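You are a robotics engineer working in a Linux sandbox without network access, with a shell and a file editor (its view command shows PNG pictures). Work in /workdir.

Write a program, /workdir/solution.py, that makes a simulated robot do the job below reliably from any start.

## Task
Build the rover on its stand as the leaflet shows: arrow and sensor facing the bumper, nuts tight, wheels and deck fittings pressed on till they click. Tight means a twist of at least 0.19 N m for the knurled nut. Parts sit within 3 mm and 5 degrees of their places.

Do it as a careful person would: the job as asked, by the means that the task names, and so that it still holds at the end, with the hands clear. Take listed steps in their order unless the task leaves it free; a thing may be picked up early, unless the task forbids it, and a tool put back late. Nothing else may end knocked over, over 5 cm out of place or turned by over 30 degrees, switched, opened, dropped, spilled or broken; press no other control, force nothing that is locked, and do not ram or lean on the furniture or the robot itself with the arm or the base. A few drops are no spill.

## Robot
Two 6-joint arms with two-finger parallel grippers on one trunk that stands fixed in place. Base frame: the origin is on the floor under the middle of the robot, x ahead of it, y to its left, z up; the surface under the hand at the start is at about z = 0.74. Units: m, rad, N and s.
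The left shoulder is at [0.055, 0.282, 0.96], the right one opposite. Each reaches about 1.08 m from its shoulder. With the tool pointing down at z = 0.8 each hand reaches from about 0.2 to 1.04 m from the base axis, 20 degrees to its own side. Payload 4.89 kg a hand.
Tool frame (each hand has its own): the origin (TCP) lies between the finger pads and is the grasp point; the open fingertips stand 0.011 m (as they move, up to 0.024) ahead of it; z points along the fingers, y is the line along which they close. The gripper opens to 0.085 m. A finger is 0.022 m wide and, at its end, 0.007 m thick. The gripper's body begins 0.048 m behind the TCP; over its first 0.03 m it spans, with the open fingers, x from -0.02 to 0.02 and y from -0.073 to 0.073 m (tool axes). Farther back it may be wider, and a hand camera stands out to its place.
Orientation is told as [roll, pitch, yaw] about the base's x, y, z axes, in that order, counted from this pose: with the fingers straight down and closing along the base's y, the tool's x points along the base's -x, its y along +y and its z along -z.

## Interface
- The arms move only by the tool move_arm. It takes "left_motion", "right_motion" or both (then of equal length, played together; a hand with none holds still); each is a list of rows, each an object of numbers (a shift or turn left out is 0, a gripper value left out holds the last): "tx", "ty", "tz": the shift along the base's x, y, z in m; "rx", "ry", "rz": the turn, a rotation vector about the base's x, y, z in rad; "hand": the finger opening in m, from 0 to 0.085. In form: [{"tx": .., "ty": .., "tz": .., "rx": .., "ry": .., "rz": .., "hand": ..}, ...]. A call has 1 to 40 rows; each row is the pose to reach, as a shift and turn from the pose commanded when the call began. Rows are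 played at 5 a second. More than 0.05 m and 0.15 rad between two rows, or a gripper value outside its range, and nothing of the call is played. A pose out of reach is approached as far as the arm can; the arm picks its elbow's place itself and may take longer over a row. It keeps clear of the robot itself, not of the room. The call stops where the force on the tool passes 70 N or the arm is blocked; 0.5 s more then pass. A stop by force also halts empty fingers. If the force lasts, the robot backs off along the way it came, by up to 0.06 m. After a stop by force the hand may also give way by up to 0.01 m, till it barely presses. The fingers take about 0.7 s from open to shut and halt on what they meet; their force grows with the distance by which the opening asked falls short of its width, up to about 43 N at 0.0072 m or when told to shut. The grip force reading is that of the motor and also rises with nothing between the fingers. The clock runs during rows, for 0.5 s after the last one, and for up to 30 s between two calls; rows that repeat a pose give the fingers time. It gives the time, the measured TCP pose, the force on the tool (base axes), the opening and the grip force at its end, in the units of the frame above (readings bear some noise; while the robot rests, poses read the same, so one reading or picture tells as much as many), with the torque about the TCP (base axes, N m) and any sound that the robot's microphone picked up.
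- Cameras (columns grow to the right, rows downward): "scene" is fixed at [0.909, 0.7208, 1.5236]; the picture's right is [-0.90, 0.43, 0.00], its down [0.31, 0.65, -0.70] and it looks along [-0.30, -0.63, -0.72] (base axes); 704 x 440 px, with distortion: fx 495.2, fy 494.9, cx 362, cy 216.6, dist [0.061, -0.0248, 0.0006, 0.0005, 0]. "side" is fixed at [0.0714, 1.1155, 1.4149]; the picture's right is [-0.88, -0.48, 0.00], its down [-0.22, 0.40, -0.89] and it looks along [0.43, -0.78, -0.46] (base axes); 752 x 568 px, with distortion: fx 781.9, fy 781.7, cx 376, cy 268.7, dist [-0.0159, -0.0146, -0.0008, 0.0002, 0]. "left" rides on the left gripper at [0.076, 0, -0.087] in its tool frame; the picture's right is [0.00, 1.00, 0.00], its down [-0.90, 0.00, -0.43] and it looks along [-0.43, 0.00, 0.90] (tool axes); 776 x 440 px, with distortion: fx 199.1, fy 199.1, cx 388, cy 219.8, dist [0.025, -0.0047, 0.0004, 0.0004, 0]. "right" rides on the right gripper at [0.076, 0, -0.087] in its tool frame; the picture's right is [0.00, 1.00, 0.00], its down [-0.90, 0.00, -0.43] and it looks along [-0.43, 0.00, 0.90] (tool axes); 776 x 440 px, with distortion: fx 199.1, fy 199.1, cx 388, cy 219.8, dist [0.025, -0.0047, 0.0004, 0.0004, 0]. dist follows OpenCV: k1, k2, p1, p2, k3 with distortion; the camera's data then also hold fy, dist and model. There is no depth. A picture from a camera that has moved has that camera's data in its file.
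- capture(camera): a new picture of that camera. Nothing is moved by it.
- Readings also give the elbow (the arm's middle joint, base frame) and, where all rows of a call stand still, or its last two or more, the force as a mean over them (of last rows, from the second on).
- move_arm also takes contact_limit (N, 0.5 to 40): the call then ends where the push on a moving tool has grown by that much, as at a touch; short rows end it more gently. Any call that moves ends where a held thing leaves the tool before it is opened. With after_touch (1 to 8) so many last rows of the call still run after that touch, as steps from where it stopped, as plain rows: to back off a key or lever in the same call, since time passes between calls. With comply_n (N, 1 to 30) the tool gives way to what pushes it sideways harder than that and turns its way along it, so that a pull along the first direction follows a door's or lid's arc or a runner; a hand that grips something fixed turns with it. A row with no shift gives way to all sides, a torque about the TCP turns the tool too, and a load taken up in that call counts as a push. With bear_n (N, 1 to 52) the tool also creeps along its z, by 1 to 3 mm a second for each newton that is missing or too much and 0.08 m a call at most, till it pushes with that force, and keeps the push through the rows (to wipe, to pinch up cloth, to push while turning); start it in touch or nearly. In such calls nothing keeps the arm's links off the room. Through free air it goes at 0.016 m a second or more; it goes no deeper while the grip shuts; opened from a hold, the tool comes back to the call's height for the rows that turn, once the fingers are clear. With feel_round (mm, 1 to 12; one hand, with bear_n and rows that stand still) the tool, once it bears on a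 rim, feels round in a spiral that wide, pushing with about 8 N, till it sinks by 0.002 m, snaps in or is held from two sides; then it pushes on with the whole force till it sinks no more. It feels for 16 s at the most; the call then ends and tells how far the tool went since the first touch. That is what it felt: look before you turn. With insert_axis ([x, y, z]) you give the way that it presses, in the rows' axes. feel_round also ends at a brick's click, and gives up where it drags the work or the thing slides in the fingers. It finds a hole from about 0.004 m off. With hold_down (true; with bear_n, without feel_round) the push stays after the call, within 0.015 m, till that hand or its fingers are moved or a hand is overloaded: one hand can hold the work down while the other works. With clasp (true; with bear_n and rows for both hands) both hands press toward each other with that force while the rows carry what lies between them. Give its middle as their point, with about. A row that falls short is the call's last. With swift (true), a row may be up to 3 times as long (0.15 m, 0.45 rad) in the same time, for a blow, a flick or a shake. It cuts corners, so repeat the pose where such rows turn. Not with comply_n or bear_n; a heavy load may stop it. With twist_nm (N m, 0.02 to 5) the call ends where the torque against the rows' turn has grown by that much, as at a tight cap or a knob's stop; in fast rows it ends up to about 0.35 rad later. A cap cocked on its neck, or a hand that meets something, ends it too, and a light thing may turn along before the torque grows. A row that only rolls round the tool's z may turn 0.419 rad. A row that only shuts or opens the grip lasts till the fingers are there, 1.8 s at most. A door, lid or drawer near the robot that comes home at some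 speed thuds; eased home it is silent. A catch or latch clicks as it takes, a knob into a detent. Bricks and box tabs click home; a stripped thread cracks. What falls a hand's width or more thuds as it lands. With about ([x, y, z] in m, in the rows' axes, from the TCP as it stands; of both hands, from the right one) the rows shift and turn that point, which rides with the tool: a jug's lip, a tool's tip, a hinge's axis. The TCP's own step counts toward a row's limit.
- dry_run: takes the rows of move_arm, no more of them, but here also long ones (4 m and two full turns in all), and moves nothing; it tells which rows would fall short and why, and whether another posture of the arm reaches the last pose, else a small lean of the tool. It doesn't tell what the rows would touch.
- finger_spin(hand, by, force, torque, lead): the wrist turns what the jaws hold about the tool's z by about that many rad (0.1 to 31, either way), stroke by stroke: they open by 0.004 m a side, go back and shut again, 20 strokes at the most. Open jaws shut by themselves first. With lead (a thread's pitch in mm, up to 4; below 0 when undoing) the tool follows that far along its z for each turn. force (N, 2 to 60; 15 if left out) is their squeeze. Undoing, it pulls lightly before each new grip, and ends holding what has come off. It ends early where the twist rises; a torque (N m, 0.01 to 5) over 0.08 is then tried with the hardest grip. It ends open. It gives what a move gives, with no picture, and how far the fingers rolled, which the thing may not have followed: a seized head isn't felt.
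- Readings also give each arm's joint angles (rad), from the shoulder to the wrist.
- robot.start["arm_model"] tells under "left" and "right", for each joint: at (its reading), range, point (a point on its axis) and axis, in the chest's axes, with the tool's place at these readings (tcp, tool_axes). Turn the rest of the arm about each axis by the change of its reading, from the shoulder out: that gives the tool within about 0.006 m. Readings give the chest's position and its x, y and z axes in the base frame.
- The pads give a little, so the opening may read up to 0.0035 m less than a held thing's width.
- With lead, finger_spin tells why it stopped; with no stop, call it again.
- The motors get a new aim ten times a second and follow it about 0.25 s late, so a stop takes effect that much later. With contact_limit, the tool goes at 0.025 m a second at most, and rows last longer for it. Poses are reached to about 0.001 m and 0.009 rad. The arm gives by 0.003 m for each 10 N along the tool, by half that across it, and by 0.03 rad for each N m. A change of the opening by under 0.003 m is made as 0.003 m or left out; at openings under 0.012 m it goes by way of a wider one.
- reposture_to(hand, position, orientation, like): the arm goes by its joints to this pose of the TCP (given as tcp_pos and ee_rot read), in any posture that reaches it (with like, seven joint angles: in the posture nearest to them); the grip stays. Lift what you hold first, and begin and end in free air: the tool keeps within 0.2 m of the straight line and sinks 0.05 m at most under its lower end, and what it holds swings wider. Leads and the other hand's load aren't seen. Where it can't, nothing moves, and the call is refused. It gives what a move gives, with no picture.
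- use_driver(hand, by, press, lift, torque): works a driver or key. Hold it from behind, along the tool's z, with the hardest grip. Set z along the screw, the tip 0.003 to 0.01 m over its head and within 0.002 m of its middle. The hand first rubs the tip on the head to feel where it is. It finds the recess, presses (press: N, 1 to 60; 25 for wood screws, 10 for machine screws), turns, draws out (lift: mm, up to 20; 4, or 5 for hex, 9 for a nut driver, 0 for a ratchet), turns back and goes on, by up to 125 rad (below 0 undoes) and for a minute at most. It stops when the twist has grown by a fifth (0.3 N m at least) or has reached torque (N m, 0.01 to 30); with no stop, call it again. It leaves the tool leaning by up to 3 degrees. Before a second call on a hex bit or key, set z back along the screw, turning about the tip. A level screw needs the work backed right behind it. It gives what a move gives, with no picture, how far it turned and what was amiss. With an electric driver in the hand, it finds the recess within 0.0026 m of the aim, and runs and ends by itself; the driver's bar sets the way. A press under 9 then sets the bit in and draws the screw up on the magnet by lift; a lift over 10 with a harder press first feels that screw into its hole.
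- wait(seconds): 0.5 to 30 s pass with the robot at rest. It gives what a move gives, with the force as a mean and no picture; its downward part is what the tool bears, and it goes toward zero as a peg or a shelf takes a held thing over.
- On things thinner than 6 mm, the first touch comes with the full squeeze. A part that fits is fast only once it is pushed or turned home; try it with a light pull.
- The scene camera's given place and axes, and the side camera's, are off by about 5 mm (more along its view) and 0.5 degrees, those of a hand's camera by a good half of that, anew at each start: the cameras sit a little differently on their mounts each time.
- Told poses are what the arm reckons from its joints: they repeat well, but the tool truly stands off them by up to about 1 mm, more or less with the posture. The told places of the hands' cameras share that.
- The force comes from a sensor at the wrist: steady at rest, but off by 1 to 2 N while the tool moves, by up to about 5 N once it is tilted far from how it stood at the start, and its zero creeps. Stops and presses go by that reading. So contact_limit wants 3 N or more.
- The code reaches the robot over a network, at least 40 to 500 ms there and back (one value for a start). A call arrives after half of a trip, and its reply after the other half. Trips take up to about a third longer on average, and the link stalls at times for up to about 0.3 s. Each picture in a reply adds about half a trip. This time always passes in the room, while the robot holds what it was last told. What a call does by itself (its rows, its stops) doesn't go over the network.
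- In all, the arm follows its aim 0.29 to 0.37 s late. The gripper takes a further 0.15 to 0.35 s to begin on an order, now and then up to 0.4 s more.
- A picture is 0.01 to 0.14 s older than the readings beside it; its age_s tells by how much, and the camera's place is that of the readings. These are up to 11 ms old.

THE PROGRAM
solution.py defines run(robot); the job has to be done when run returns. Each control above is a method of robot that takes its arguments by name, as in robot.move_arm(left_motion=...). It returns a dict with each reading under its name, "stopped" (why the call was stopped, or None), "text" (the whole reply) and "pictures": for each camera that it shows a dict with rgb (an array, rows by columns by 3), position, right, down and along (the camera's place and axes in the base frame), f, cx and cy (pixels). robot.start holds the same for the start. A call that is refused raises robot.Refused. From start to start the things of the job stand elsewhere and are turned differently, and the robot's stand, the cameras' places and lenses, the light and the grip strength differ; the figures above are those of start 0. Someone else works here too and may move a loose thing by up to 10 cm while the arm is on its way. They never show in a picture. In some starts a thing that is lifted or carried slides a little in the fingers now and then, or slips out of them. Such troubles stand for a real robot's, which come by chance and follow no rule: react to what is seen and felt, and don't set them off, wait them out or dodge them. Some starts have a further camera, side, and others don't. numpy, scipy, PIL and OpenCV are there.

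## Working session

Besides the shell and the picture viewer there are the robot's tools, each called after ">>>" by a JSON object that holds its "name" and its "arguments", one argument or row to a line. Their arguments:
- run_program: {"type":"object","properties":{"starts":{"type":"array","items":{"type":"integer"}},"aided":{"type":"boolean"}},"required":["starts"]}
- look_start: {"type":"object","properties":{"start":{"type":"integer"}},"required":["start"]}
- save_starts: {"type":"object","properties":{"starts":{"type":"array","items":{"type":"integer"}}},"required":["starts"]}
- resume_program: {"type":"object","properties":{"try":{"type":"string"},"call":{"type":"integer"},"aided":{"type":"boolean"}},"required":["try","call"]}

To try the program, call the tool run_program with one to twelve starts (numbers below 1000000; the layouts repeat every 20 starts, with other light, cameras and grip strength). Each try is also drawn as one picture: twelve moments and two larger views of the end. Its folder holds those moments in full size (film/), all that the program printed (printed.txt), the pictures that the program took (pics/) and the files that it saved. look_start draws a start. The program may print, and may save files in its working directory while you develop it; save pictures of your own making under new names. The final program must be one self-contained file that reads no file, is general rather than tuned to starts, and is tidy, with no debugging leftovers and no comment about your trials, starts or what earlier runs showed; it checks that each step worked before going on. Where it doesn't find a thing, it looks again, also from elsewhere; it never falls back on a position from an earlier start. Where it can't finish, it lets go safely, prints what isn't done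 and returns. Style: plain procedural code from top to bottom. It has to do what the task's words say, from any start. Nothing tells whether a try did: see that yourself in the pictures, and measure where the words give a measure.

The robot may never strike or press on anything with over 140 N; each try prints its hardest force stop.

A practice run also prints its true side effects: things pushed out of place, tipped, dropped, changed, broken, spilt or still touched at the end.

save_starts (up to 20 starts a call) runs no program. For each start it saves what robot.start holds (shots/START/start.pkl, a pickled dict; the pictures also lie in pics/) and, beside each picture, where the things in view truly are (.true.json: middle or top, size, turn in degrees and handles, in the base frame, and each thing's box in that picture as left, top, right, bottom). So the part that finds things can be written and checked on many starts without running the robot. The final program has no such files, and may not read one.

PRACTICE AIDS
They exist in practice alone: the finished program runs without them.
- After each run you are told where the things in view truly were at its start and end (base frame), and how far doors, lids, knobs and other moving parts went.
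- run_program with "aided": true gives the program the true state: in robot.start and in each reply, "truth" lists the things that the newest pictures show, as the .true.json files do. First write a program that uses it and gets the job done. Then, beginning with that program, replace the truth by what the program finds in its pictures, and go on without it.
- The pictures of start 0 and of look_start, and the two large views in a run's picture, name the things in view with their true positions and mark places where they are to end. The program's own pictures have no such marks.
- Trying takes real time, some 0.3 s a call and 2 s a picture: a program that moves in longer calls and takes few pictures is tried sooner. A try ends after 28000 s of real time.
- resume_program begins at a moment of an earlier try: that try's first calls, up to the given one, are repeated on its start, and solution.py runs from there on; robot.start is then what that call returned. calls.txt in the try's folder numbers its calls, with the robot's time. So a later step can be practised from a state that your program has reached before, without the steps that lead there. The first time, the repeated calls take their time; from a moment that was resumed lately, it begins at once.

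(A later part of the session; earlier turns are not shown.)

```bash
cd /workdir; cat src/g_room.py src/h_survey.py
```

```text
# ---------------------------------------------------------------- keeping clear

def gaps(things, points, reach=0.03):
    """How far each point is from the table and from those things that are within reach of it."""
    gap = points[:, 2] - TABLE
    low, high = points.min(0, initial=9) - reach, points.max(0, initial=-9) + reach
    for thing in things:
        corners = thing["shape"]["corners"]
        placed = apply(thing["pose"], corners)
        if (placed.max(0) > low).all() and (placed.min(0) < high).all():
            local = apply(inverse(thing["pose"]), points)
            near = np.flatnonzero(((local > corners.min(0) - reach) & (local < corners.max(0) + reach)).all(1))
            gap[near] = np.minimum(gap[near], depths(thing["shape"], local[near]).min(1))
    return gap


def thinned(points, spacing):
    return points[np.unique(np.floor(points / spacing), axis=0, return_index=True)[1]]


def gripper_points(opening):
    """Points on the gripper, close together on the fingers, and the room that each of them asks for."""
    shape = gripper_shape(opening)
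    if "probes" not in shape:
        points = np.vstack([shape["corners"], shape["edge points"], shape["skin"]])
        points = points[depths(shape, points).min(1) > -0.5 * MM]
        points = np.vstack([thinned(points[points[:, 2] > -0.02], 3.5 * MM), thinned(points[points[:, 2] <= -0.02], 0.01)])
        shape["probes"] = points, np.clip(0.15 * (-0.01 - points[:, 2]), 0, 6 * MM)
    return shape["probes"]


def clearance(things, tools, opening, load=np.zeros((0, 3)), reach=0.012):
    """The room left round the gripper and the points of its load, for each of the tool's poses."""
    points, margins = gripper_points(opening)
    points, margins = np.vstack([points, load]), np.r_[margins, np.zeros(len(load))]
    return np.array([min((gaps(things, apply(tool, points), reach) - margins).min(), reach) for tool in tools])


def link_ends(job, hand, joints):
    """The two ends of the forearm and of each link of the wrist."""
    points, _, tool = arm_frames(job[hand]["model"], np.array(joints))
    corners = np.vstack([points[3:6], apply(tool, -Z * 0.24)])
    return zip(corners, corners[1:])


def link_things(job, hand, joints):
    """The forearm and the wrist as things, with room to spare round them."""
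    things = []
    for start, end in link_ends(job, hand, joints):
        key = ("link", round(length(end - start) / MM, -1))
        if key not in SHAPES:
            SHAPES[key] = make_shape([rod("grey", 70, (-60, key[1] + 60))], 200)
        things.append({"shape": SHAPES[key], "pose": pose(start, turn_between(Z, end - start))})
    return things


def surroundings(job, hand):
    """All that a hand can meet or see: the things at rest, the other arm and what that one holds."""
    other = OTHER[hand]
    things = job["things"] + link_things(job, other, job["reply"][other + "_joint angles"])
    things.append({"shape": gripper_shape(read_opening(job, other)), "pose": job[other]["aim"]})
    if job[other]["held"]:
        job[other]["held"]["pose"] = job[other]["aim"] @ job[other]["grip"]
        things.append(job[other]["held"])
    return things


def can_reach(job, hand, things, tool):
    """Whether the arm reaches a pose with its forearm and wrist clear of the things."""
    joints = joints_at(job, hand, tool)
    if joints is None:
        return False
    points = np.vstack([np.linspace(start, end, 8) for start, end in link_ends(job, hand, joints)])
    return gaps(things, points, 0.08).min() > 0.07


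def raised(job, hand, tool, height):
    """A pose lifted to a height at least, and drawn toward the shoulder if it is out of reach there."""
    if tool[2, 3] >= height:
        return tool
    lifted = shifted(tool, Z * (height - tool[2, 3]))
    inward = unit((job[hand]["model"]["point"][0] - tool[:3, 3]) * (1, 1, 0))
    options = (shifted(lifted, inward * back) for back in np.arange(0, 0.12, 0.015))
    return next((option for option in options if joints_at(job, hand, option) is not None), lifted)


def travel(job, hand, goal, opening=None):
    """Go to a pose over the things: up, across and down. Returns whether the tool got there."""
    arm, things = job[hand], surroundings(job, hand)
    load = apply(arm["grip"], thinned(arm["held"]["shape"]["skin"], 5 * MM)) if arm["held"] else np.zeros((0, 3))
    width, routes = max(opening or 0, read_opening(job, hand)), []
    for height in min(arm["aim"][2, 3], goal[2, 3]) + np.arange(0, 0.2, 0.02):
        stops = [raised(job, hand, tool, height) for tool in (arm["aim"], goal)]
        crossing = [stops[0]] + way_between(arm["model"], *stops, 0.02)
        routes.append((clearance(things, crossing, width, load, 0.03).min(), stops))
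        if routes[-1][0] > 0.018:
            break
    room, (up, across) = max(routes, key=lambda route: route[0])
    if room < -5 * MM or up is not arm["aim"] and not move(job, hand, up):
        return False
    return move(job, hand, across, opening) and (across is goal or move(job, hand, goal, stride=0.03))


def parking_pose(job, hand):
    middle = centre_of(job["chassis"])[1] if job["chassis"] else 0
    return upright((0.45, middle + HANDS[hand] * 0.37, 1.0))


def park(job, hand):
    """Take a hand out of the other one's way."""
    goal = parking_pose(job, hand)
    return length(step_between(job[hand]["aim"], goal)) < 0.02 or travel(job, hand, goal)


# ---------------------------------------------------------------- looking

# Stances for looking: spin toward the other hand's side, lean, aside and height, as in viewpoint().
FROM_ABOVE = list(product((-0.7, 0, 0.7), (0, 0.5), (-0.75, 0, 0.75), (0.18,)))
FROM_THE_SIDE = list(product((0.4, 0.8, 1.2, 1.6, 2.0), (0.8, 1.0), (0,), (0.13,)))


def take_view(job, hand):
    picture = call(job, "capture", camera=hand)["pictures"][hand]
    view, arm = make_view(job, hand, picture), job[hand]
    arm["offsets"].append(read_tool(job, hand)[:3, 3] - (view["told"] @ inverse(CAMERA_MOUNT))[:3, 3])
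    arm["shift"] = np.mean(arm["offsets"][:15], axis=0)
    return view


def viewpoint(job, hand, point, spin, lean, aside, height):
    """A clear tool pose whose camera sees a point from a height or a little more, or None.

    lean tips the fingers away from the camera; aside puts the point that far to the side of the picture.
    """
    tool = upright((0, 0, 0), spin, lean * np.array([np.sin(spin), -np.cos(spin), 0]))
    ray, things = tool[:3, :3] @ (-0.12, aside, 1), surroundings(job, hand)
    for rise in (0, 0.025, 0.05):
        goal = shifted(tool, point + ray * (height + rise) / ray[2] - apply(tool, CAMERA_MOUNT[:3, 3]))
        if clearance(things, [goal], OPEN, reach=0.03)[0] > 0.019:
            return goal if can_reach(job, hand, things, goal) else None
    return None


def views_from(job, hand, goals):
    return [take_view(job, hand) for goal in goals if goal is not None and travel(job, hand, goal, OPEN)]


def look_round(job, hand, thing, count, stances=FROM_ABOVE, rays=()):
    """Take close views of a thing from directions that differ from one another and from the given rays."""
    others, centre, options, rays, views = without(surroundings(job, hand), thing), centre_of(thing), [], list(rays), []
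    skin = apply(thing["pose"], thinned(thing["shape"]["skin"], 0.3 * thing["shape"]["radius"]))
    for spin, lean, aside, height in stances:
        goal = viewpoint(job, hand, centre, -HANDS[hand] * spin, lean, aside, height)
        if goal is not None:
            eye = apply(goal, CAMERA_MOUNT[:3, 3])
            options.append((goal, centre - eye, (nearest_hit(others, eye, skin - eye)[0] < 0.97).mean()))
    while options and len(views) < count:
        merits = [min([angle(ray, other) for other in rays] + [1.1]) + min(angle(ray, -Z), 0.6) / 2 - 1.5 * hidden
                  - 2 * length(ray) - 0.15 * length(step_between(job[hand]["aim"], goal)) for goal, ray, hidden in options]
        goal, ray, _ = options.pop(int(np.argmax(merits)))
        rays.append(ray)
        views += views_from(job, hand, [goal])
    return views


def look_over(job, hand, middle, height=0.26):
    """Take views that cover about 0.4 m by 0.5 m of the bench round a point."""
    spots = [(-0.08, -0.1, 0), (0.08, -0.1, 0.3), (0.08, 0.1, 0.3), (-0.08, 0.1, 0)]
    return views_from(job, hand, [viewpoint(job, hand, np.array([middle[0] + ahead, middle[1] + HANDS[hand] * out, TABLE]),
                                            0, lean, 0, height) for ahead, out, lean in spots])


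# ---------------------------------------------------------------- knowing where everything is

PART_COUNTS = {"deck": 1, "motor": 4, "wheel": 4, "battery": 1, "sensor": 1, "board": 1, "beacon": 1, "nut": 2, "antenna": 1}
ANTENNA_SOCKET = pose(np.array([-125.5, 135.6, 9.4]) * MM)
TRAY_TOP = TABLE + 8.7 * MM
BENCH_HALF = (0.32, 0.58)


def hand_for(job, point):
    return "left" if point[1] > centre_of(job["chassis"])[1] else "right"


def mounted_parts(job):
    return [step["part"] for step in job["steps"] if step["part"]]


def loose_parts(job, *kinds):
    return [thing for thing in without(job["things"], *mounted_parts(job)) if thing["kind"] in (kinds or PART_COUNTS)]


def find_chassis(job):
    """Look over the bench from high up, and from farther out if that is not enough. Returns the views."""
    views = []
    for ahead, spin in ((0.52, 0), (0.66, 0.5), (0.42, -0.5)):
        for hand, side in HANDS.items():
            views += views_from(job, hand, [upright((ahead + more, side * out, 1.07), side * spin, -Y * lean)
                                            for more, out, lean in ((0, 0.14, 0), (0.08, 0.14, 0.3), (0, 0.36, 0))])
            balance_colours(job, hand, [view for view in views if view["hand"] == hand])
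        job["things"] = find(job, "chassis", views, [], (0.7, 0), (0.35, 0.5))
        if job["things"]:
            job["chassis"] = job["things"][0]
            break
    return views


def find_furniture(job, views):
    """Find what the arms must keep clear of: the leaflet, the bin and the walls by it."""
    for kind, hand, offset, half in (("leaflet", "left", (0.3, 0, 0), (0.15, 0.25)), ("bin", "right", (0.2, -0.5, 0), (0.25, 0.25))):
        middle = centre_of(job["chassis"]) + offset
        for height in (0.33, 0.38):
            views = views + views_from(job, hand, [viewpoint(job, hand, middle, HANDS[hand] * spin, 0.6, 0, height)
                                                   for spin in ((-0.6, -0.1) if hand == "left" else (0.1, 0.6))])
            found = find(job, kind, views, job["things"], middle, half)
            if found:
                walls = [make_thing("walls", pose(found[0]["pose"][:3, 3]))] if kind == "bin" else []
                job["things"] += found + walls
                break
        park(job, hand)


def fit_cameras(job, views):
    for hand in HANDS:
        near = [part for part in loose_parts(job) if hand_for(job, centre_of(part)) == hand]
        fit_camera(job, hand, [job["chassis"]] + near, views)


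def add_trays(job):
    """Each tray is known by the two motors or the two wheels that stand side by side on it."""
    for hand, side in HANDS.items():
        for kind, inset in (("motor", 0), ("wheel", 0.0855)):
            pair = sorted((part["pose"][:3, 3] for part in loose_parts(job, kind) if hand_for(job, centre_of(part)) == hand),
                          key=lambda point: side * point[0])
            if len(pair) == 2 and abs(length(pair[1] - pair[0]) - 0.0855) < 0.005:
                across = unit((pair[1] - pair[0]) * (1, 1, 0))
                axes = np.c_[across, np.cross(Z, across), Z]
                at = (pair[0] + pair[1]) / 2 - axes[:, 1] * inset
                job["things"].append(make_thing(hand + " tray", pose((at[0], at[1], TRAY_TOP), axes)))
                break


def add_parts(job, views, kinds):
    for kind in kinds:
        missing = PART_COUNTS[kind] - len(loose_parts(job, kind))
        if missing:
            job["things"] += find(job, kind, views, job["things"], centre_of(job["chassis"]), BENCH_HALF, missing)


def survey(job):
    """Find the chassis, the furniture and the parts, and how the hands' cameras sit."""
    high_views = find_chassis(job)
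    if not job["chassis"]:
        return False
    find_furniture(job, high_views)
    middle, views = centre_of(job["chassis"]), []
    for hand, side in HANDS.items():
        stances = ((-1.5, 0), (-1, 0.55), (0, 0), (0, 0.55), (1, 0.55), (1.5, 0))
        own = views_from(job, hand, [viewpoint(job, hand, middle, side * spin, lean, 0, 0.2) for spin, lean in stances])
        job["chassis"].update(best_fit(job, job["chassis"], own, []))
        fit_camera(job, hand, [job["chassis"]], own)
        views += own + look_over(job, hand, middle + (0.06, side * 0.3, 0))
        park(job, hand)
    for _ in range(2):
        add_parts(job, views + high_views, ("deck", "motor", "wheel"))
        fit_cameras(job, views)
    add_trays(job)
    for tray in loose_parts(job, "right tray"):
        antenna = best_fit(job, dict(make_thing("antenna", tray["pose"] @ ANTENNA_SOCKET), match=0), views, job["things"])
        job["things"] += [antenna] if is_found(antenna) else []
    add_parts(job, views + high_views, PART_COUNTS)
    return True


def whole_rover(job):
    """The chassis and the parts on it as one thing, and a list of them."""
    pieces, to_chassis = [job["chassis"]] + mounted_parts(job), inverse(job["chassis"]["pose"])
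    SHAPES["rover"] = make_shape([placed(part, to_chassis @ piece["pose"])
                                  for piece in pieces for part in piece["shape"]["solids"]], 4)
    return make_thing("rover", job["chassis"]["pose"]), pieces


def carry_along(job, rover, pieces):
    motion = rover["pose"] @ inverse(job["chassis"]["pose"])
    for piece in pieces:
        piece["pose"] = nudged(motion @ piece["pose"], np.zeros(6))


def follow_rover(job, views, extras=(), helper=None):
    """Bring the rover's pose up to date, as its stand may slide. Returns whether the views bear it out.

    Views from both hands agree only to about a millimetre; so the camera of a helper is moved to suit.
    """
    rover, pieces = whole_rover(job)
    firm = [firmness((3 * MM, 3 * MM, MM, 0.002, 0.002, 0.03))] + [firmness([MM] * 3 + [0.001] * 3)] * bool(helper)
    outline, = fit_edges(job, [rover], firm, views, without(job["things"], *pieces) + list(extras), (5, 3, 1.5), helper)
    if outline > 0.35:
        carry_along(job, rover, pieces)
    return outline > 0.35


def find_rover(job, hand):
    """Look for the rover where its stand has moved too far to follow."""
    views = look_over(job, hand, centre_of(job["chassis"]))
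    rover, pieces = whole_rover(job)
    others = without(surroundings(job, hand), *pieces)
    for rover in find(job, "rover", views, others, centre_of(rover), (0.2, 0.2)):
        carry_along(job, rover, pieces)
    park(job, hand)


def refit(job, thing, views, thorough=True):
    """Fit a known thing to new views. Returns whether it is still about there."""
    others, views = without(job["things"], thing), views_of(job, views, thing, 5)
    if thorough:
        fit = best_fit(job, thing, views, others)
    else:
        fit = refined(job, thing, views, others, patches_round(job, thing, views, others), [0.002] * 3 + [0.1] * 3)
    if is_found(fit):
        thing.update(fit)
    return is_found(fit)


def seems_gone(job, thing, views):
    """Whether the views show bare bench where a thing should be."""
    patches = patches_round(job, thing, views, without(job["things"], thing))
    return colour_match(thing["shape"], thing["pose"][None], patches)[0] < -0.05


def search(job, kind, middle):
    """Look for one more part of a kind round a point of the bench, and add it to the known things."""
    hand = hand_for(job, middle)
    park(job, OTHER[hand])
    for part in find(job, kind, look_over(job, hand, middle), job["things"], middle, (0.2, 0.25), 2):
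        if refit(job, part, look_round(job, hand, part, 3)):
            job["things"].append(part)
            return


def examine(job, hand, part):
    """Look closely at a loose part and its neighbours. Returns the views, or none if it is no longer there."""
    park(job, OTHER[hand])
    views = look_round(job, hand, part, 3)
    for other in without(loose_parts(job), part):
        if length(centre_of(other) - centre_of(part)) < 0.14 and not refit(job, other, views, thorough=False):
            if seems_gone(job, other, views) and not refit(job, other, views):
                job["things"] = without(job["things"], other)
                job["things"] += find(job, other["kind"], views, job["things"], centre_of(other), (0.13, 0.13))
    if refit(job, part, views):
        return views
    job["things"] = without(job["things"], part)
    search(job, part["kind"], centre_of(part))
    return []


def locate(job, kind, seat):
    """The loose part of a kind that lies nearest to a seat; if none is known, the bench is searched for one."""
    for (ahead, out), side in product(((0.06, 0.3), (0, 0.01), (-0.2, 0.25), (0.1, 0.38)), (-1, 1)):
        if not loose_parts(job, kind):
            search(job, kind, centre_of(job["chassis"]) + (ahead, side * out, 0))
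    return min(loose_parts(job, kind), key=lambda part: length(centre_of(part) - seat[:3, 3]), default=None)
```

```bash
cd /workdir; cat src/i_grasp.py src/j_handle.py
```

```text
# ---------------------------------------------------------------- choosing a grasp

# Where a part may be pinched: the middle of the place, its half sizes (mm) and the axis along which the fingers close.
PINCHES = {
    "motor": [((0, -10.6, 0), (12.65, 10, 12), 0)],
    "battery": [((0, 0, 0), (8, 34.5, 11), 1), ((0, 0, 0), (15.4, 8, 11), 0)],
    "deck": [((0, 0, -4), (8, 28.1, 4), 1)],
    "nut": [((0, 0, 2.8), (12.4, 0, 4.7), 0)],
    "wheel": [((0, 0, 0), (27.85, 8, 0), 0)],
    "board": [((0, 0, 6.4), (18.1, 8, 6.4), 0), ((0, 0, 6.4), (8, 24.5, 6.4), 1)],
    "sensor": [((1.4, 0, 53.6), (7, 22.5, 11), 1), ((0, 0, 28), (7.75, 7.75, 11), 1), ((0, 0, 28), (7.75, 7.75, 11), 0)],
    "antenna": [((0, 0, 16), (6.3, 0, 8), 0)],
    "beacon": [((0, 0, 14), (9.05, 0, 8.5), 0), ((0, 0, 10.3), (2, 2, 17.5), 2)],
}
REST_SIDES = {"nut": [Z, X], "sensor": [X, -X], "beacon": [X], "antenna": [X], "board": [Z, X]}
GRASPS = {}
MOST_LEAN = 1.1
SPREAD = 8 * MM
HOVER = 0.03
BACK_OFF = pose((0, 0, -0.04))


def room_on_part(points, tool, opening):
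    """The room between a part's points and the gripper as it comes along its z to a pose."""
    local = apply(inverse(tool), points)
    return depths(gripper_shape(opening), np.vstack([local + Z * back for back in (-3 * MM, 0.01, 0.025)])).min()


def grasps_of(kind):
    """The grasps that hold a part well: the tool's poses in the part's frame, the widths and the costs."""
    if kind not in GRASPS:
        points, grasps = thinned(SHAPES[kind]["skin"], 3 * MM), []
        for middle, half, axis in PINCHES[kind]:
            middle, half, closing = np.array(middle) * MM, np.array(half) * MM, np.eye(3)[axis]
            width, options = 2 * half[axis], []
            patch = middle + np.array(list(product(np.linspace(-1, 1, 7), repeat=3))) * half * (1 - closing)
            for turn in range(24):
                approach = Rotation.from_rotvec(closing * turn * np.pi / 12).apply(np.roll(closing, 1))
                centred = pose(middle, np.c_[np.cross(closing, approach), closing, approach])
                for bite, aside in product((1.5, 3, 4.5, 6.5, 9, 12), (-8, -5, -2.5, 0, 2.5, 5, 8)):
                    tool = centred @ pose((aside * MM, 0, bite * MM - fingertip(width)))
                    across, _, ahead = apply(inverse(tool), patch).T
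                    inset = np.minimum(11 * MM - np.abs(across), fingertip(width) - ahead)
                    hold = np.sqrt(np.clip(inset / (8 * MM), 0, 1)).mean()
                    if hold > 0.35 and room_on_part(points, tool, width + 4 * MM) > 0:
                        tightness = max(1 - room_on_part(points, tool, width + SPREAD) / (3 * MM), 0)
                        options.append((tool, hold - 0.01 * abs(aside) - 0.4 * tightness))
            best = max(hold for _, hold in options)
            grasps += [(tool @ pose(turn=Z * spin), width, 1 - hold / best) for tool, hold in options for spin in (0, np.pi)]
        GRASPS[kind] = [np.array(column) for column in zip(*grasps)]
    return GRASPS[kind]


def rough_grasps(part):
    """Grasps from above on a part just as it lies; it may roll into line as the fingers shut."""
    shape, tip, grasps = part["shape"], fingertip(0.03), []
    for middle in {pinch[0] for pinch in PINCHES[part["kind"]]}:
        for turn, lean, bite, aside in product(range(12), (-0.35, 0, 0.35), (3, 5, 8), range(-20, 21, 5)):
            tool = inverse(part["pose"]) @ upright(apply(part["pose"], np.array(middle) * MM), turn * np.pi / 12)
            tool = tool @ pose(turn=Y * lean) @ pose((aside * MM, 0, bite * MM - tip))
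            across, between, ahead = apply(inverse(tool), shape["skin"]).T
            inside = (np.abs(across) < 11 * MM) & (ahead < tip - MM)
            if inside.any() and np.ptp(between[inside]) < OPEN - SPREAD:
                ends = between[inside].min(), between[inside].max()
                touches = [inside & (np.abs(between - end) < 1.5 * MM) for end in ends]
                slant = max(np.abs(shape["skin normals"][touch] @ tool[:3, 0]).mean() for touch in touches)
                off_middle = max(abs(across[touch].mean()) for touch in touches)
                tool, width = tool @ pose(Y * np.mean(ends)), np.ptp(ends) + MM
                if slant < 0.4 and off_middle < 7 * MM and room_on_part(shape["skin"], tool, width + SPREAD) > 2 * MM:
                    cost = slant + off_middle / 0.02 + 0.08 * (8 - bite) + 0.02 * abs(aside)
                    grasps += [(tool @ pose(turn=Z * spin), width, cost) for spin in (0, np.pi)]
    return [np.array(column) for column in zip(*grasps)]


def spaced_twins(kind, at):
    """At most 24 of a part's twin poses, beginning with the one whose x axis lies most level."""
    options = twins(kind, at)
    return np.roll(options, -np.argmin(np.abs(options[:, 2, 0])), 0)[::len(options) // 24 or 1]


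def crowding(job, room):
    """The cost of having only so much room round the hand."""
    return np.where(room < job["least room"], np.inf, 0.6 * np.maximum(1 - room / (4.5 * MM), 0) ** 2)


def stance_cost(job, hand, things, tool, width, reached):
    """What speaks against holding a part with the tool in this pose; reached keeps what is known of the arm's reach."""
    room = 1.0
    for opening, back in ((width + SPREAD, 0), (width, 0), (width + SPREAD, 0.012), (width + SPREAD, 0.03)):
        room = min(room, clearance(things, [tool @ pose((0, 0, -back))], opening)[0])
        if np.isinf(crowding(job, room)):
            return np.inf
    key = tuple(np.round(tool[:3].ravel() * 50))
    if key not in reached:
        parked = link_things(job, OTHER[hand], joints_at(job, OTHER[hand], parking_pose(job, OTHER[hand])))
        reached[key] = all(can_reach(job, hand, things + parked, stop) for stop in (shifted(tool, Z * HOVER), tool @ BACK_OFF, tool))
    return crowding(job, room) if reached[key] else np.inf


def rate_stances(job, hand, things, kind, tools, widths, places):
    """The tool's poses for all grasps on a part in all twins of these (pose, cost) places, and the least each can cost."""
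    poses = np.vstack([spaced_twins(kind, at) for at, _ in places])
    stances = poses @ tools[:, None]
    lean = np.arccos(np.clip(-stances[..., 2, 2], -1, 1))
    spin = np.arctan2(-stances[..., 1, 0], -stances[..., 0, 0]) + 0.1 * HANDS[hand]
    posture = np.where(lean < MOST_LEAN, 0.5 * lean ** 2 + 0.03 * np.abs(spin), np.inf)
    posture += np.repeat([cost for _, cost in places], len(poses) // len(places))
    for tool in job["failed stances"]:
        near = np.linalg.norm(stances[..., :3, 3] - tool[:3, 3], axis=-1) < 8 * MM
        posture += 0.3 * (near & (np.abs(stances[..., :3, 1] @ tool[:3, 1]) > 0.95) & (stances[..., :3, 2] @ tool[:3, 2] > 0.95))
    grasp, twin = np.nonzero(np.isfinite(posture))
    room, opening = np.zeros(lean.shape), widths[grasp] + SPREAD
    tips = [np.c_[np.full(len(grasp), across), side * (opening / 2 + out), fingertip(opening), np.ones(len(grasp))]
            for across, side, out in product((-11 * MM, 11 * MM), (-1, 1), (0, 7 * MM))]
    room[grasp, twin] = np.min([gaps(things, np.einsum("nij,nj->ni", stances[grasp, twin, :3], tip), 5 * MM) for tip in tips], 0)
    return {"poses": poses, "stances": stances, "posture": posture, "costs": posture + crowding(job, room),
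            "checked": np.zeros(lean.shape, bool)}


def plan_grasp(job, hand, part, places, to_seat=False, grasps=None):
    """The best way for a hand to take a part so that it can be put into one of the (pose, cost) places, or None."""
    tools, widths, costs = grasps or grasps_of(part["kind"])
    if to_seat and part["kind"] == "nut":
        costs = np.where((tools[:, 2, 2] < -0.999) & (np.linalg.norm(tools[:, :2, 3], axis=1) < MM), costs, np.inf)
    things, reached = without(job["things"], part), {}
    ends = [rate_stances(job, hand, things, part["kind"], tools, widths, end) for end in ([(part["pose"], 0)], places)]
    totals = costs + sum(end["costs"].min(1) for end in ends)
    while np.isfinite(totals.min()):
        best = totals.argmin()
        chosen = [(end, (best, end["costs"][best].argmin())) for end in ends]
        unchecked = [(end, at) for end, at in chosen if not end["checked"][at]]
        if not unchecked:
            start, goal = (end["poses"][at[1]] for end, at in chosen)
            return {"hand": hand, "part": part, "grasp": tools[best], "width": widths[best], "start": start, "goal": goal,
                    "to seat": to_seat, "cost": totals[best]}
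        end, at = unchecked[0]
        end["checked"][at] = True
        end["costs"][at] = end["posture"][at] + stance_cost(job, hand, things, end["stances"][at], widths[best], reached)
        totals[best] = costs[best] + sum(end["costs"][best].min() for end in ends)
    return None


def plan_mounting(job, part, seat):
    """A way straight to the seat, with the nearer hand if it can."""
    near = hand_for(job, centre_of(part))
    hands = (near, OTHER[near]) if abs((centre_of(part) - centre_of(job["chassis"]))[1]) < 0.15 else (near,)
    return next(filter(None, (plan_grasp(job, hand, part, [(seat, 0)], to_seat=True) for hand in hands)), None)


def rest_poses(job, hand, part, up, over=2 * MM):
    """Poses in which a part lies on the free strip of bench in front of the rover, with a given side up."""
    kind, middle = part["kind"], centre_of(job["chassis"])
    known = [centre_of(thing) for thing in [job["chassis"]] + without(loose_parts(job), part)]
    spot = max((middle + (-0.18, HANDS[hand] * out, 0) for out in (0.07, -0.04, 0.18, 0.29)),
               key=lambda spot: min(0.105, *(length((spot - other)[:2]) for other in known)))
    axis, count = SYMMETRY.get(kind, (Z, 1))
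    yaws = np.arange(0, 2 * np.pi / (count if abs(axis @ up) > 0.99 else 1), np.pi / 4)
    return [shifted(set_on_table(kind, resting(kind, spot, up, yaw)), Z * over) for yaw in yaws]


def plan_resting(job, part, seat=None):
    """A way to lay a part down in the open; where a seat is given, so that it can go on to there in the fewest moves."""
    hand, lifted = hand_for(job, centre_of(part)), dict(job, things=without(job["things"], part))
    rests = [at for up in REST_SIDES.get(part["kind"], [Z]) for at in rest_poses(job, hand, part, up)]
    any_rest = plan_grasp(job, hand, part, [(at, 0) for at in rests])
    if not any_rest or seat is None:
        return any_rest
    onward = (plan_mounting(lifted, dict(part, pose=at), seat) for at in rests)
    for _ in range(3):
        places = [(at, plan["cost"]) for at, plan in zip(rests, onward) if plan]
        if places and (plan := plan_grasp(job, hand, part, places)):
            return plan
        onward = (places and plan_grasp(lifted, hand, dict(part, pose=at), places) for at in rests)
    return None


def plan_rough_move(job, part):
    """A way to carry a part into the open just as it lies, to settle there."""
    hand, grasps = hand_for(job, centre_of(part)), rough_grasps(part)
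    places = [(at, 0) for at in rest_poses(job, hand, part, part["pose"][2, :3], 6 * MM)]
    return grasps and plan_grasp(job, hand, part, places, grasps=grasps)


def plan_clearing(job, part):
    """A way to take away a neighbour that keeps the hand from a part."""
    near = sorted(without(loose_parts(job), part), key=lambda other: length(centre_of(other) - centre_of(part)))[:4]
    for ignored in [[other] for other in near] + [near]:
        if ignored and plan_resting(dict(job, things=without(job["things"], *ignored)), part):
            return next(filter(None, (plan_resting(job, other) for other in ignored)), None)
    return None


def plan_move(job, part, seat):
    """The next move toward a seat. Only where there is none may the fingers graze what lies about."""
    for job["least room"] in (0.8 * MM, -0.4 * MM, -1.6 * MM):
        plan = (plan_mounting(job, part, seat) or plan_resting(job, part, seat) or plan_clearing(job, part)
                or plan_rough_move(job, part))
        if plan:
            return plan
    return None


# ---------------------------------------------------------------- handling parts

GIVE = 0.3 * MM  # of the arm, for each newton


def grips(job, hand, width):
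    return abs(read_opening(job, hand) - width) < 3.5 * MM


def let_go(job, hand, width):
    """Open the fingers a little and draw the hand back along them."""
    arm = job[hand]
    set_fingers(job, hand, width + SPREAD)
    if arm["held"]:
        job["things"].append(arm["held"])
        arm["held"]["pose"], arm["held"] = read_tool(job, hand) @ arm["grip"], None
    slide(job, hand, arm["aim"] @ BACK_OFF, 0.008)
    correct_aim(job, hand)


def still_holds(job, hand):
    """Whether the part is still between the fingers. One that has slipped out is looked for."""
    arm = job[hand]
    if arm["held"] and not grips(job, hand, arm["width"]):
        kind, arm["held"] = arm["held"]["kind"], None
        print(f"The {kind} has slipped out of the {hand} hand.")
        let_go(job, hand, max(arm["width"], read_opening(job, hand)))
        search(job, kind, arm["aim"][:3, 3])
    return arm["held"] is not None


def approach(job, hand, goal, way, distance):
    """Feel along a way to a goal pose of the tool. Returns how far short of it the tool stays."""
    if slide(job, hand, shifted(goal, -way * distance), 4 * MM, contact_limit=8):
        slide(job, hand, goal, 1.2 * MM, contact_limit=5)
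    return (goal[:3, 3] - read_tool(job, hand)[:3, 3]) @ way


def pick(job, plan, views):
    """Take a part as planned and lift it. Returns whether it is in the hand."""
    hand, part, width = plan["hand"], plan["part"], plan["width"]
    arm, part["pose"] = job[hand], nearest_twin(part["kind"], part["pose"], plan["start"])
    change = step_between(plan["start"], part["pose"])
    if length(change[:3]) > 4 * MM or length(change[3:]) > 0.1:
        return False
    if not travel(job, hand, part["pose"] @ plan["grasp"] @ BACK_OFF, width + SPREAD):
        job["failed stances"].append(part["pose"] @ plan["grasp"])
        return False
    view = take_view(job, hand)
    if seems_gone(job, part, [view]):
        return False
    refit(job, part, views + [view], thorough=False)
    goal = part["pose"] @ plan["grasp"]
    move(job, hand, goal @ BACK_OFF)
    if approach(job, hand, goal, goal[:3, 2], 6 * MM) < 2.5 * MM:
        set_fingers(job, hand, 0)
        if not plan["to seat"] and width / 2 < read_opening(job, hand) < width:
            width = read_opening(job, hand)
        if grips(job, hand, width) and slide(job, hand, shifted(arm["aim"], Z * 0.012), 2.5 * MM, contact_limit=9):
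            job["things"] = without(job["things"], part)
            arm.update(held=part, grip=inverse(plan["grasp"]), width=width)
            move(job, hand, shifted(arm["aim"], Z * 0.025))
            return still_holds(job, hand)
        if read_opening(job, hand) < 2 * MM:
            job["things"] = without(job["things"], part)
            let_go(job, hand, width)
            search(job, part["kind"], centre_of(part))
            return False
    job["failed stances"].append(goal)
    let_go(job, hand, max(width, read_opening(job, hand) - SPREAD))
    return False


def lay_down(job, hand, goal):
    """Set the held part down in a pose on the bench and let go of it, if the hand gets there."""
    arm = job[hand]
    tool = goal @ inverse(arm["grip"])
    if not travel(job, hand, shifted(tool, Z * HOVER)):
        job["failed stances"].append(tool)
    elif approach(job, hand, shifted(tool, -Z * 6 * MM), -Z, 0.016) < HOVER and still_holds(job, hand):
        let_go(job, hand, arm["width"])


def put_aside(job, hand):
    """Lay what a hand may still hold on the free strip of bench, as well as the grasp allows."""
    arm = job[hand]
    for up in (REST_SIDES.get(arm["held"]["kind"], [Z]) + ANY_SIDE if arm["held"] else []):
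        if not still_holds(job, hand):
            return
        rests = np.vstack([spaced_twins(arm["held"]["kind"], at) for at in rest_poses(job, hand, arm["held"], up)])
        tools = [tool for tool in rests @ inverse(arm["grip"]) if angle(tool[:3, 2], -Z) < MOST_LEAN]
        tools.sort(key=lambda tool: length(step_between(arm["aim"], tool)))
        tool = next((tool for tool in tools if stance_cost(job, hand, job["things"], tool, arm["width"], {}) < 1), None)
        if tool is not None:
            lay_down(job, hand, tool @ arm["grip"])
    if still_holds(job, hand):
        spot = rest_poses(job, hand, arm["held"], Z)[0][:3, 3]
        lay_down(job, hand, set_on_table(arm["held"]["kind"], upright(spot) @ arm["grip"]))


def line_up(job, hand, carrier):
    """With a part held by the rover, measure both anew, the other hand's camera giving a second direction.

    carrier is the part that is to take the held one, if that is not the chassis.
    """
    arm, helper = job[hand], OTHER[hand]
    held, tool = arm["held"], arm["aim"]
    held["pose"] = tool @ arm["grip"]
    views = look_round(job, helper, held, 1, FROM_THE_SIDE, [centre_of(held) - apply(tool, CAMERA_MOUNT[:3, 3])])
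    views = [take_view(job, hand)] + views
    park(job, helper)
    tool, grippers = tool_pose(job, views[0]), [own_gripper(job, view) for view in views]
    held["pose"], for_now = tool @ arm["grip"], {**job, helper: dict(job[helper])}
    if not follow_rover(for_now, views, grippers + [held], helper):
        find_rover(job, helper)
        return False
    if carrier:
        fit_edges(for_now, [carrier], [firmness([0.5 * MM] * 3 + [0.01] * 3)], views,
                  without(job["things"], carrier) + grippers + [held], (2, 1.5))
    others, axes = job["things"] + grippers, tool[:3, :3]
    patches = patches_round(for_now, held, views, others)
    slid = climb(job, held["shape"], held["pose"][None], patches, np.array([3 * MM, 0, 4 * MM, 0, 0.15, 0]), (1,) * 8, axes)
    fits = [refined(for_now, dict(held, pose=at), views, others, patches, (2 * MM, 0.4 * MM, 2 * MM, 0.01, 0.06, 0.01), axes)
            for at in (held["pose"], slid[0])]
    fit = fits[1] if fits[1]["match"] > fits[0]["match"] + 0.05 else fits[0]
    arm["grip"] = inverse(tool) @ fit["pose"]
    return fit["match"] > 0.3


def push(job, shifts):
    """Shift one hand or both in a single step. Returns the forces on them."""
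    motions = {}
    for hand, shift in shifts.items():
        goal = shifted(job[hand]["aim"], shift)
        motions[hand + "_motion"], job[hand]["aim"] = rows_for(job[hand]["aim"], [goal, goal]), goal
    call(job, "move_arm", **motions)
    return {hand: read_force(job, hand) - job[hand]["idle force"] for hand in shifts}


def ease_in(job, hand, goal, way, force):
    """Push on toward a goal pose with up to so much force, giving way sideways. Returns how far short the tool stays."""
    felt, shorts = push(job, {hand: np.zeros(3)})[hand], []
    while True:
        shorts.append((goal[:3, 3] - read_tool(job, hand)[:3, 3]) @ way)
        if shorts[-1] < 0.7 * MM or len(shorts) > 5 and shorts[-5] - shorts[-1] < 0.8 * MM:
            break
        load = -felt @ way
        ahead = np.clip((force - load) * GIVE * 0.6, -MM, MM)
        felt = push(job, {hand: way * ahead + (felt + way * load) * GIVE * 0.6})[hand]
    push(job, {hand: felt * GIVE * 0.6})
    return shorts[-1]


def bear_on(job, ways, force, steps, clicks=np.inf):
    """Push hands along their ways in small steps, up to a force or a count of clicks, and ease off sideways forces."""
    forces = push(job, {hand: np.zeros(3) for hand in ways})
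    for _ in range(steps):
        load = np.mean([-forces[hand] @ way for hand, way in ways.items()])
        if job["clicks"] >= clicks or load > force or not all(grips(job, hand, job[hand]["width"]) for hand in ways):
            break
        forces = push(job, {hand: way * 1.3 * MM + (forces[hand] + way * load) * GIVE / 3 for hand, way in ways.items()})
    return forces


def press_home(job, ways, clicks):
    """Press the part in each of these hands along its way until the count of clicks is reached.

    Returns whether all are fast. Where a click was not heard, a light pull tells.
    """
    forces = bear_on(job, ways, 32, 25, clicks)
    for _ in range(6):
        if max(map(length, forces.values())) > 3.5:
            forces = push(job, {hand: force * GIVE * 0.8 for hand, force in forces.items()})
    if job["clicks"] >= clicks:
        return True
    places = {hand: job[hand]["aim"][:3, 3] for hand in ways}
    forces = bear_on(job, {hand: -way for hand, way in ways.items()}, 5, 6)
    push(job, {hand: place - job[hand]["aim"][:3, 3] for hand, place in places.items()})
    return all(forces[hand] @ way > 4 for hand, way in ways.items())


def tighten(job, hand):
    """Spin the held nut down its stud. Returns whether the twist rose to the torque that makes it tight."""
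    arm, is_tight = job[hand], False
    for _ in range(7):
        reason = call(job, "finger_spin", hand=hand, by=31, force=15, torque=0.26, lead=1.0)["stopped"]
        if reason:
            is_tight = "torque" in reason
            break
    arm["aim"] = read_tool(job, hand)
    return is_tight
```

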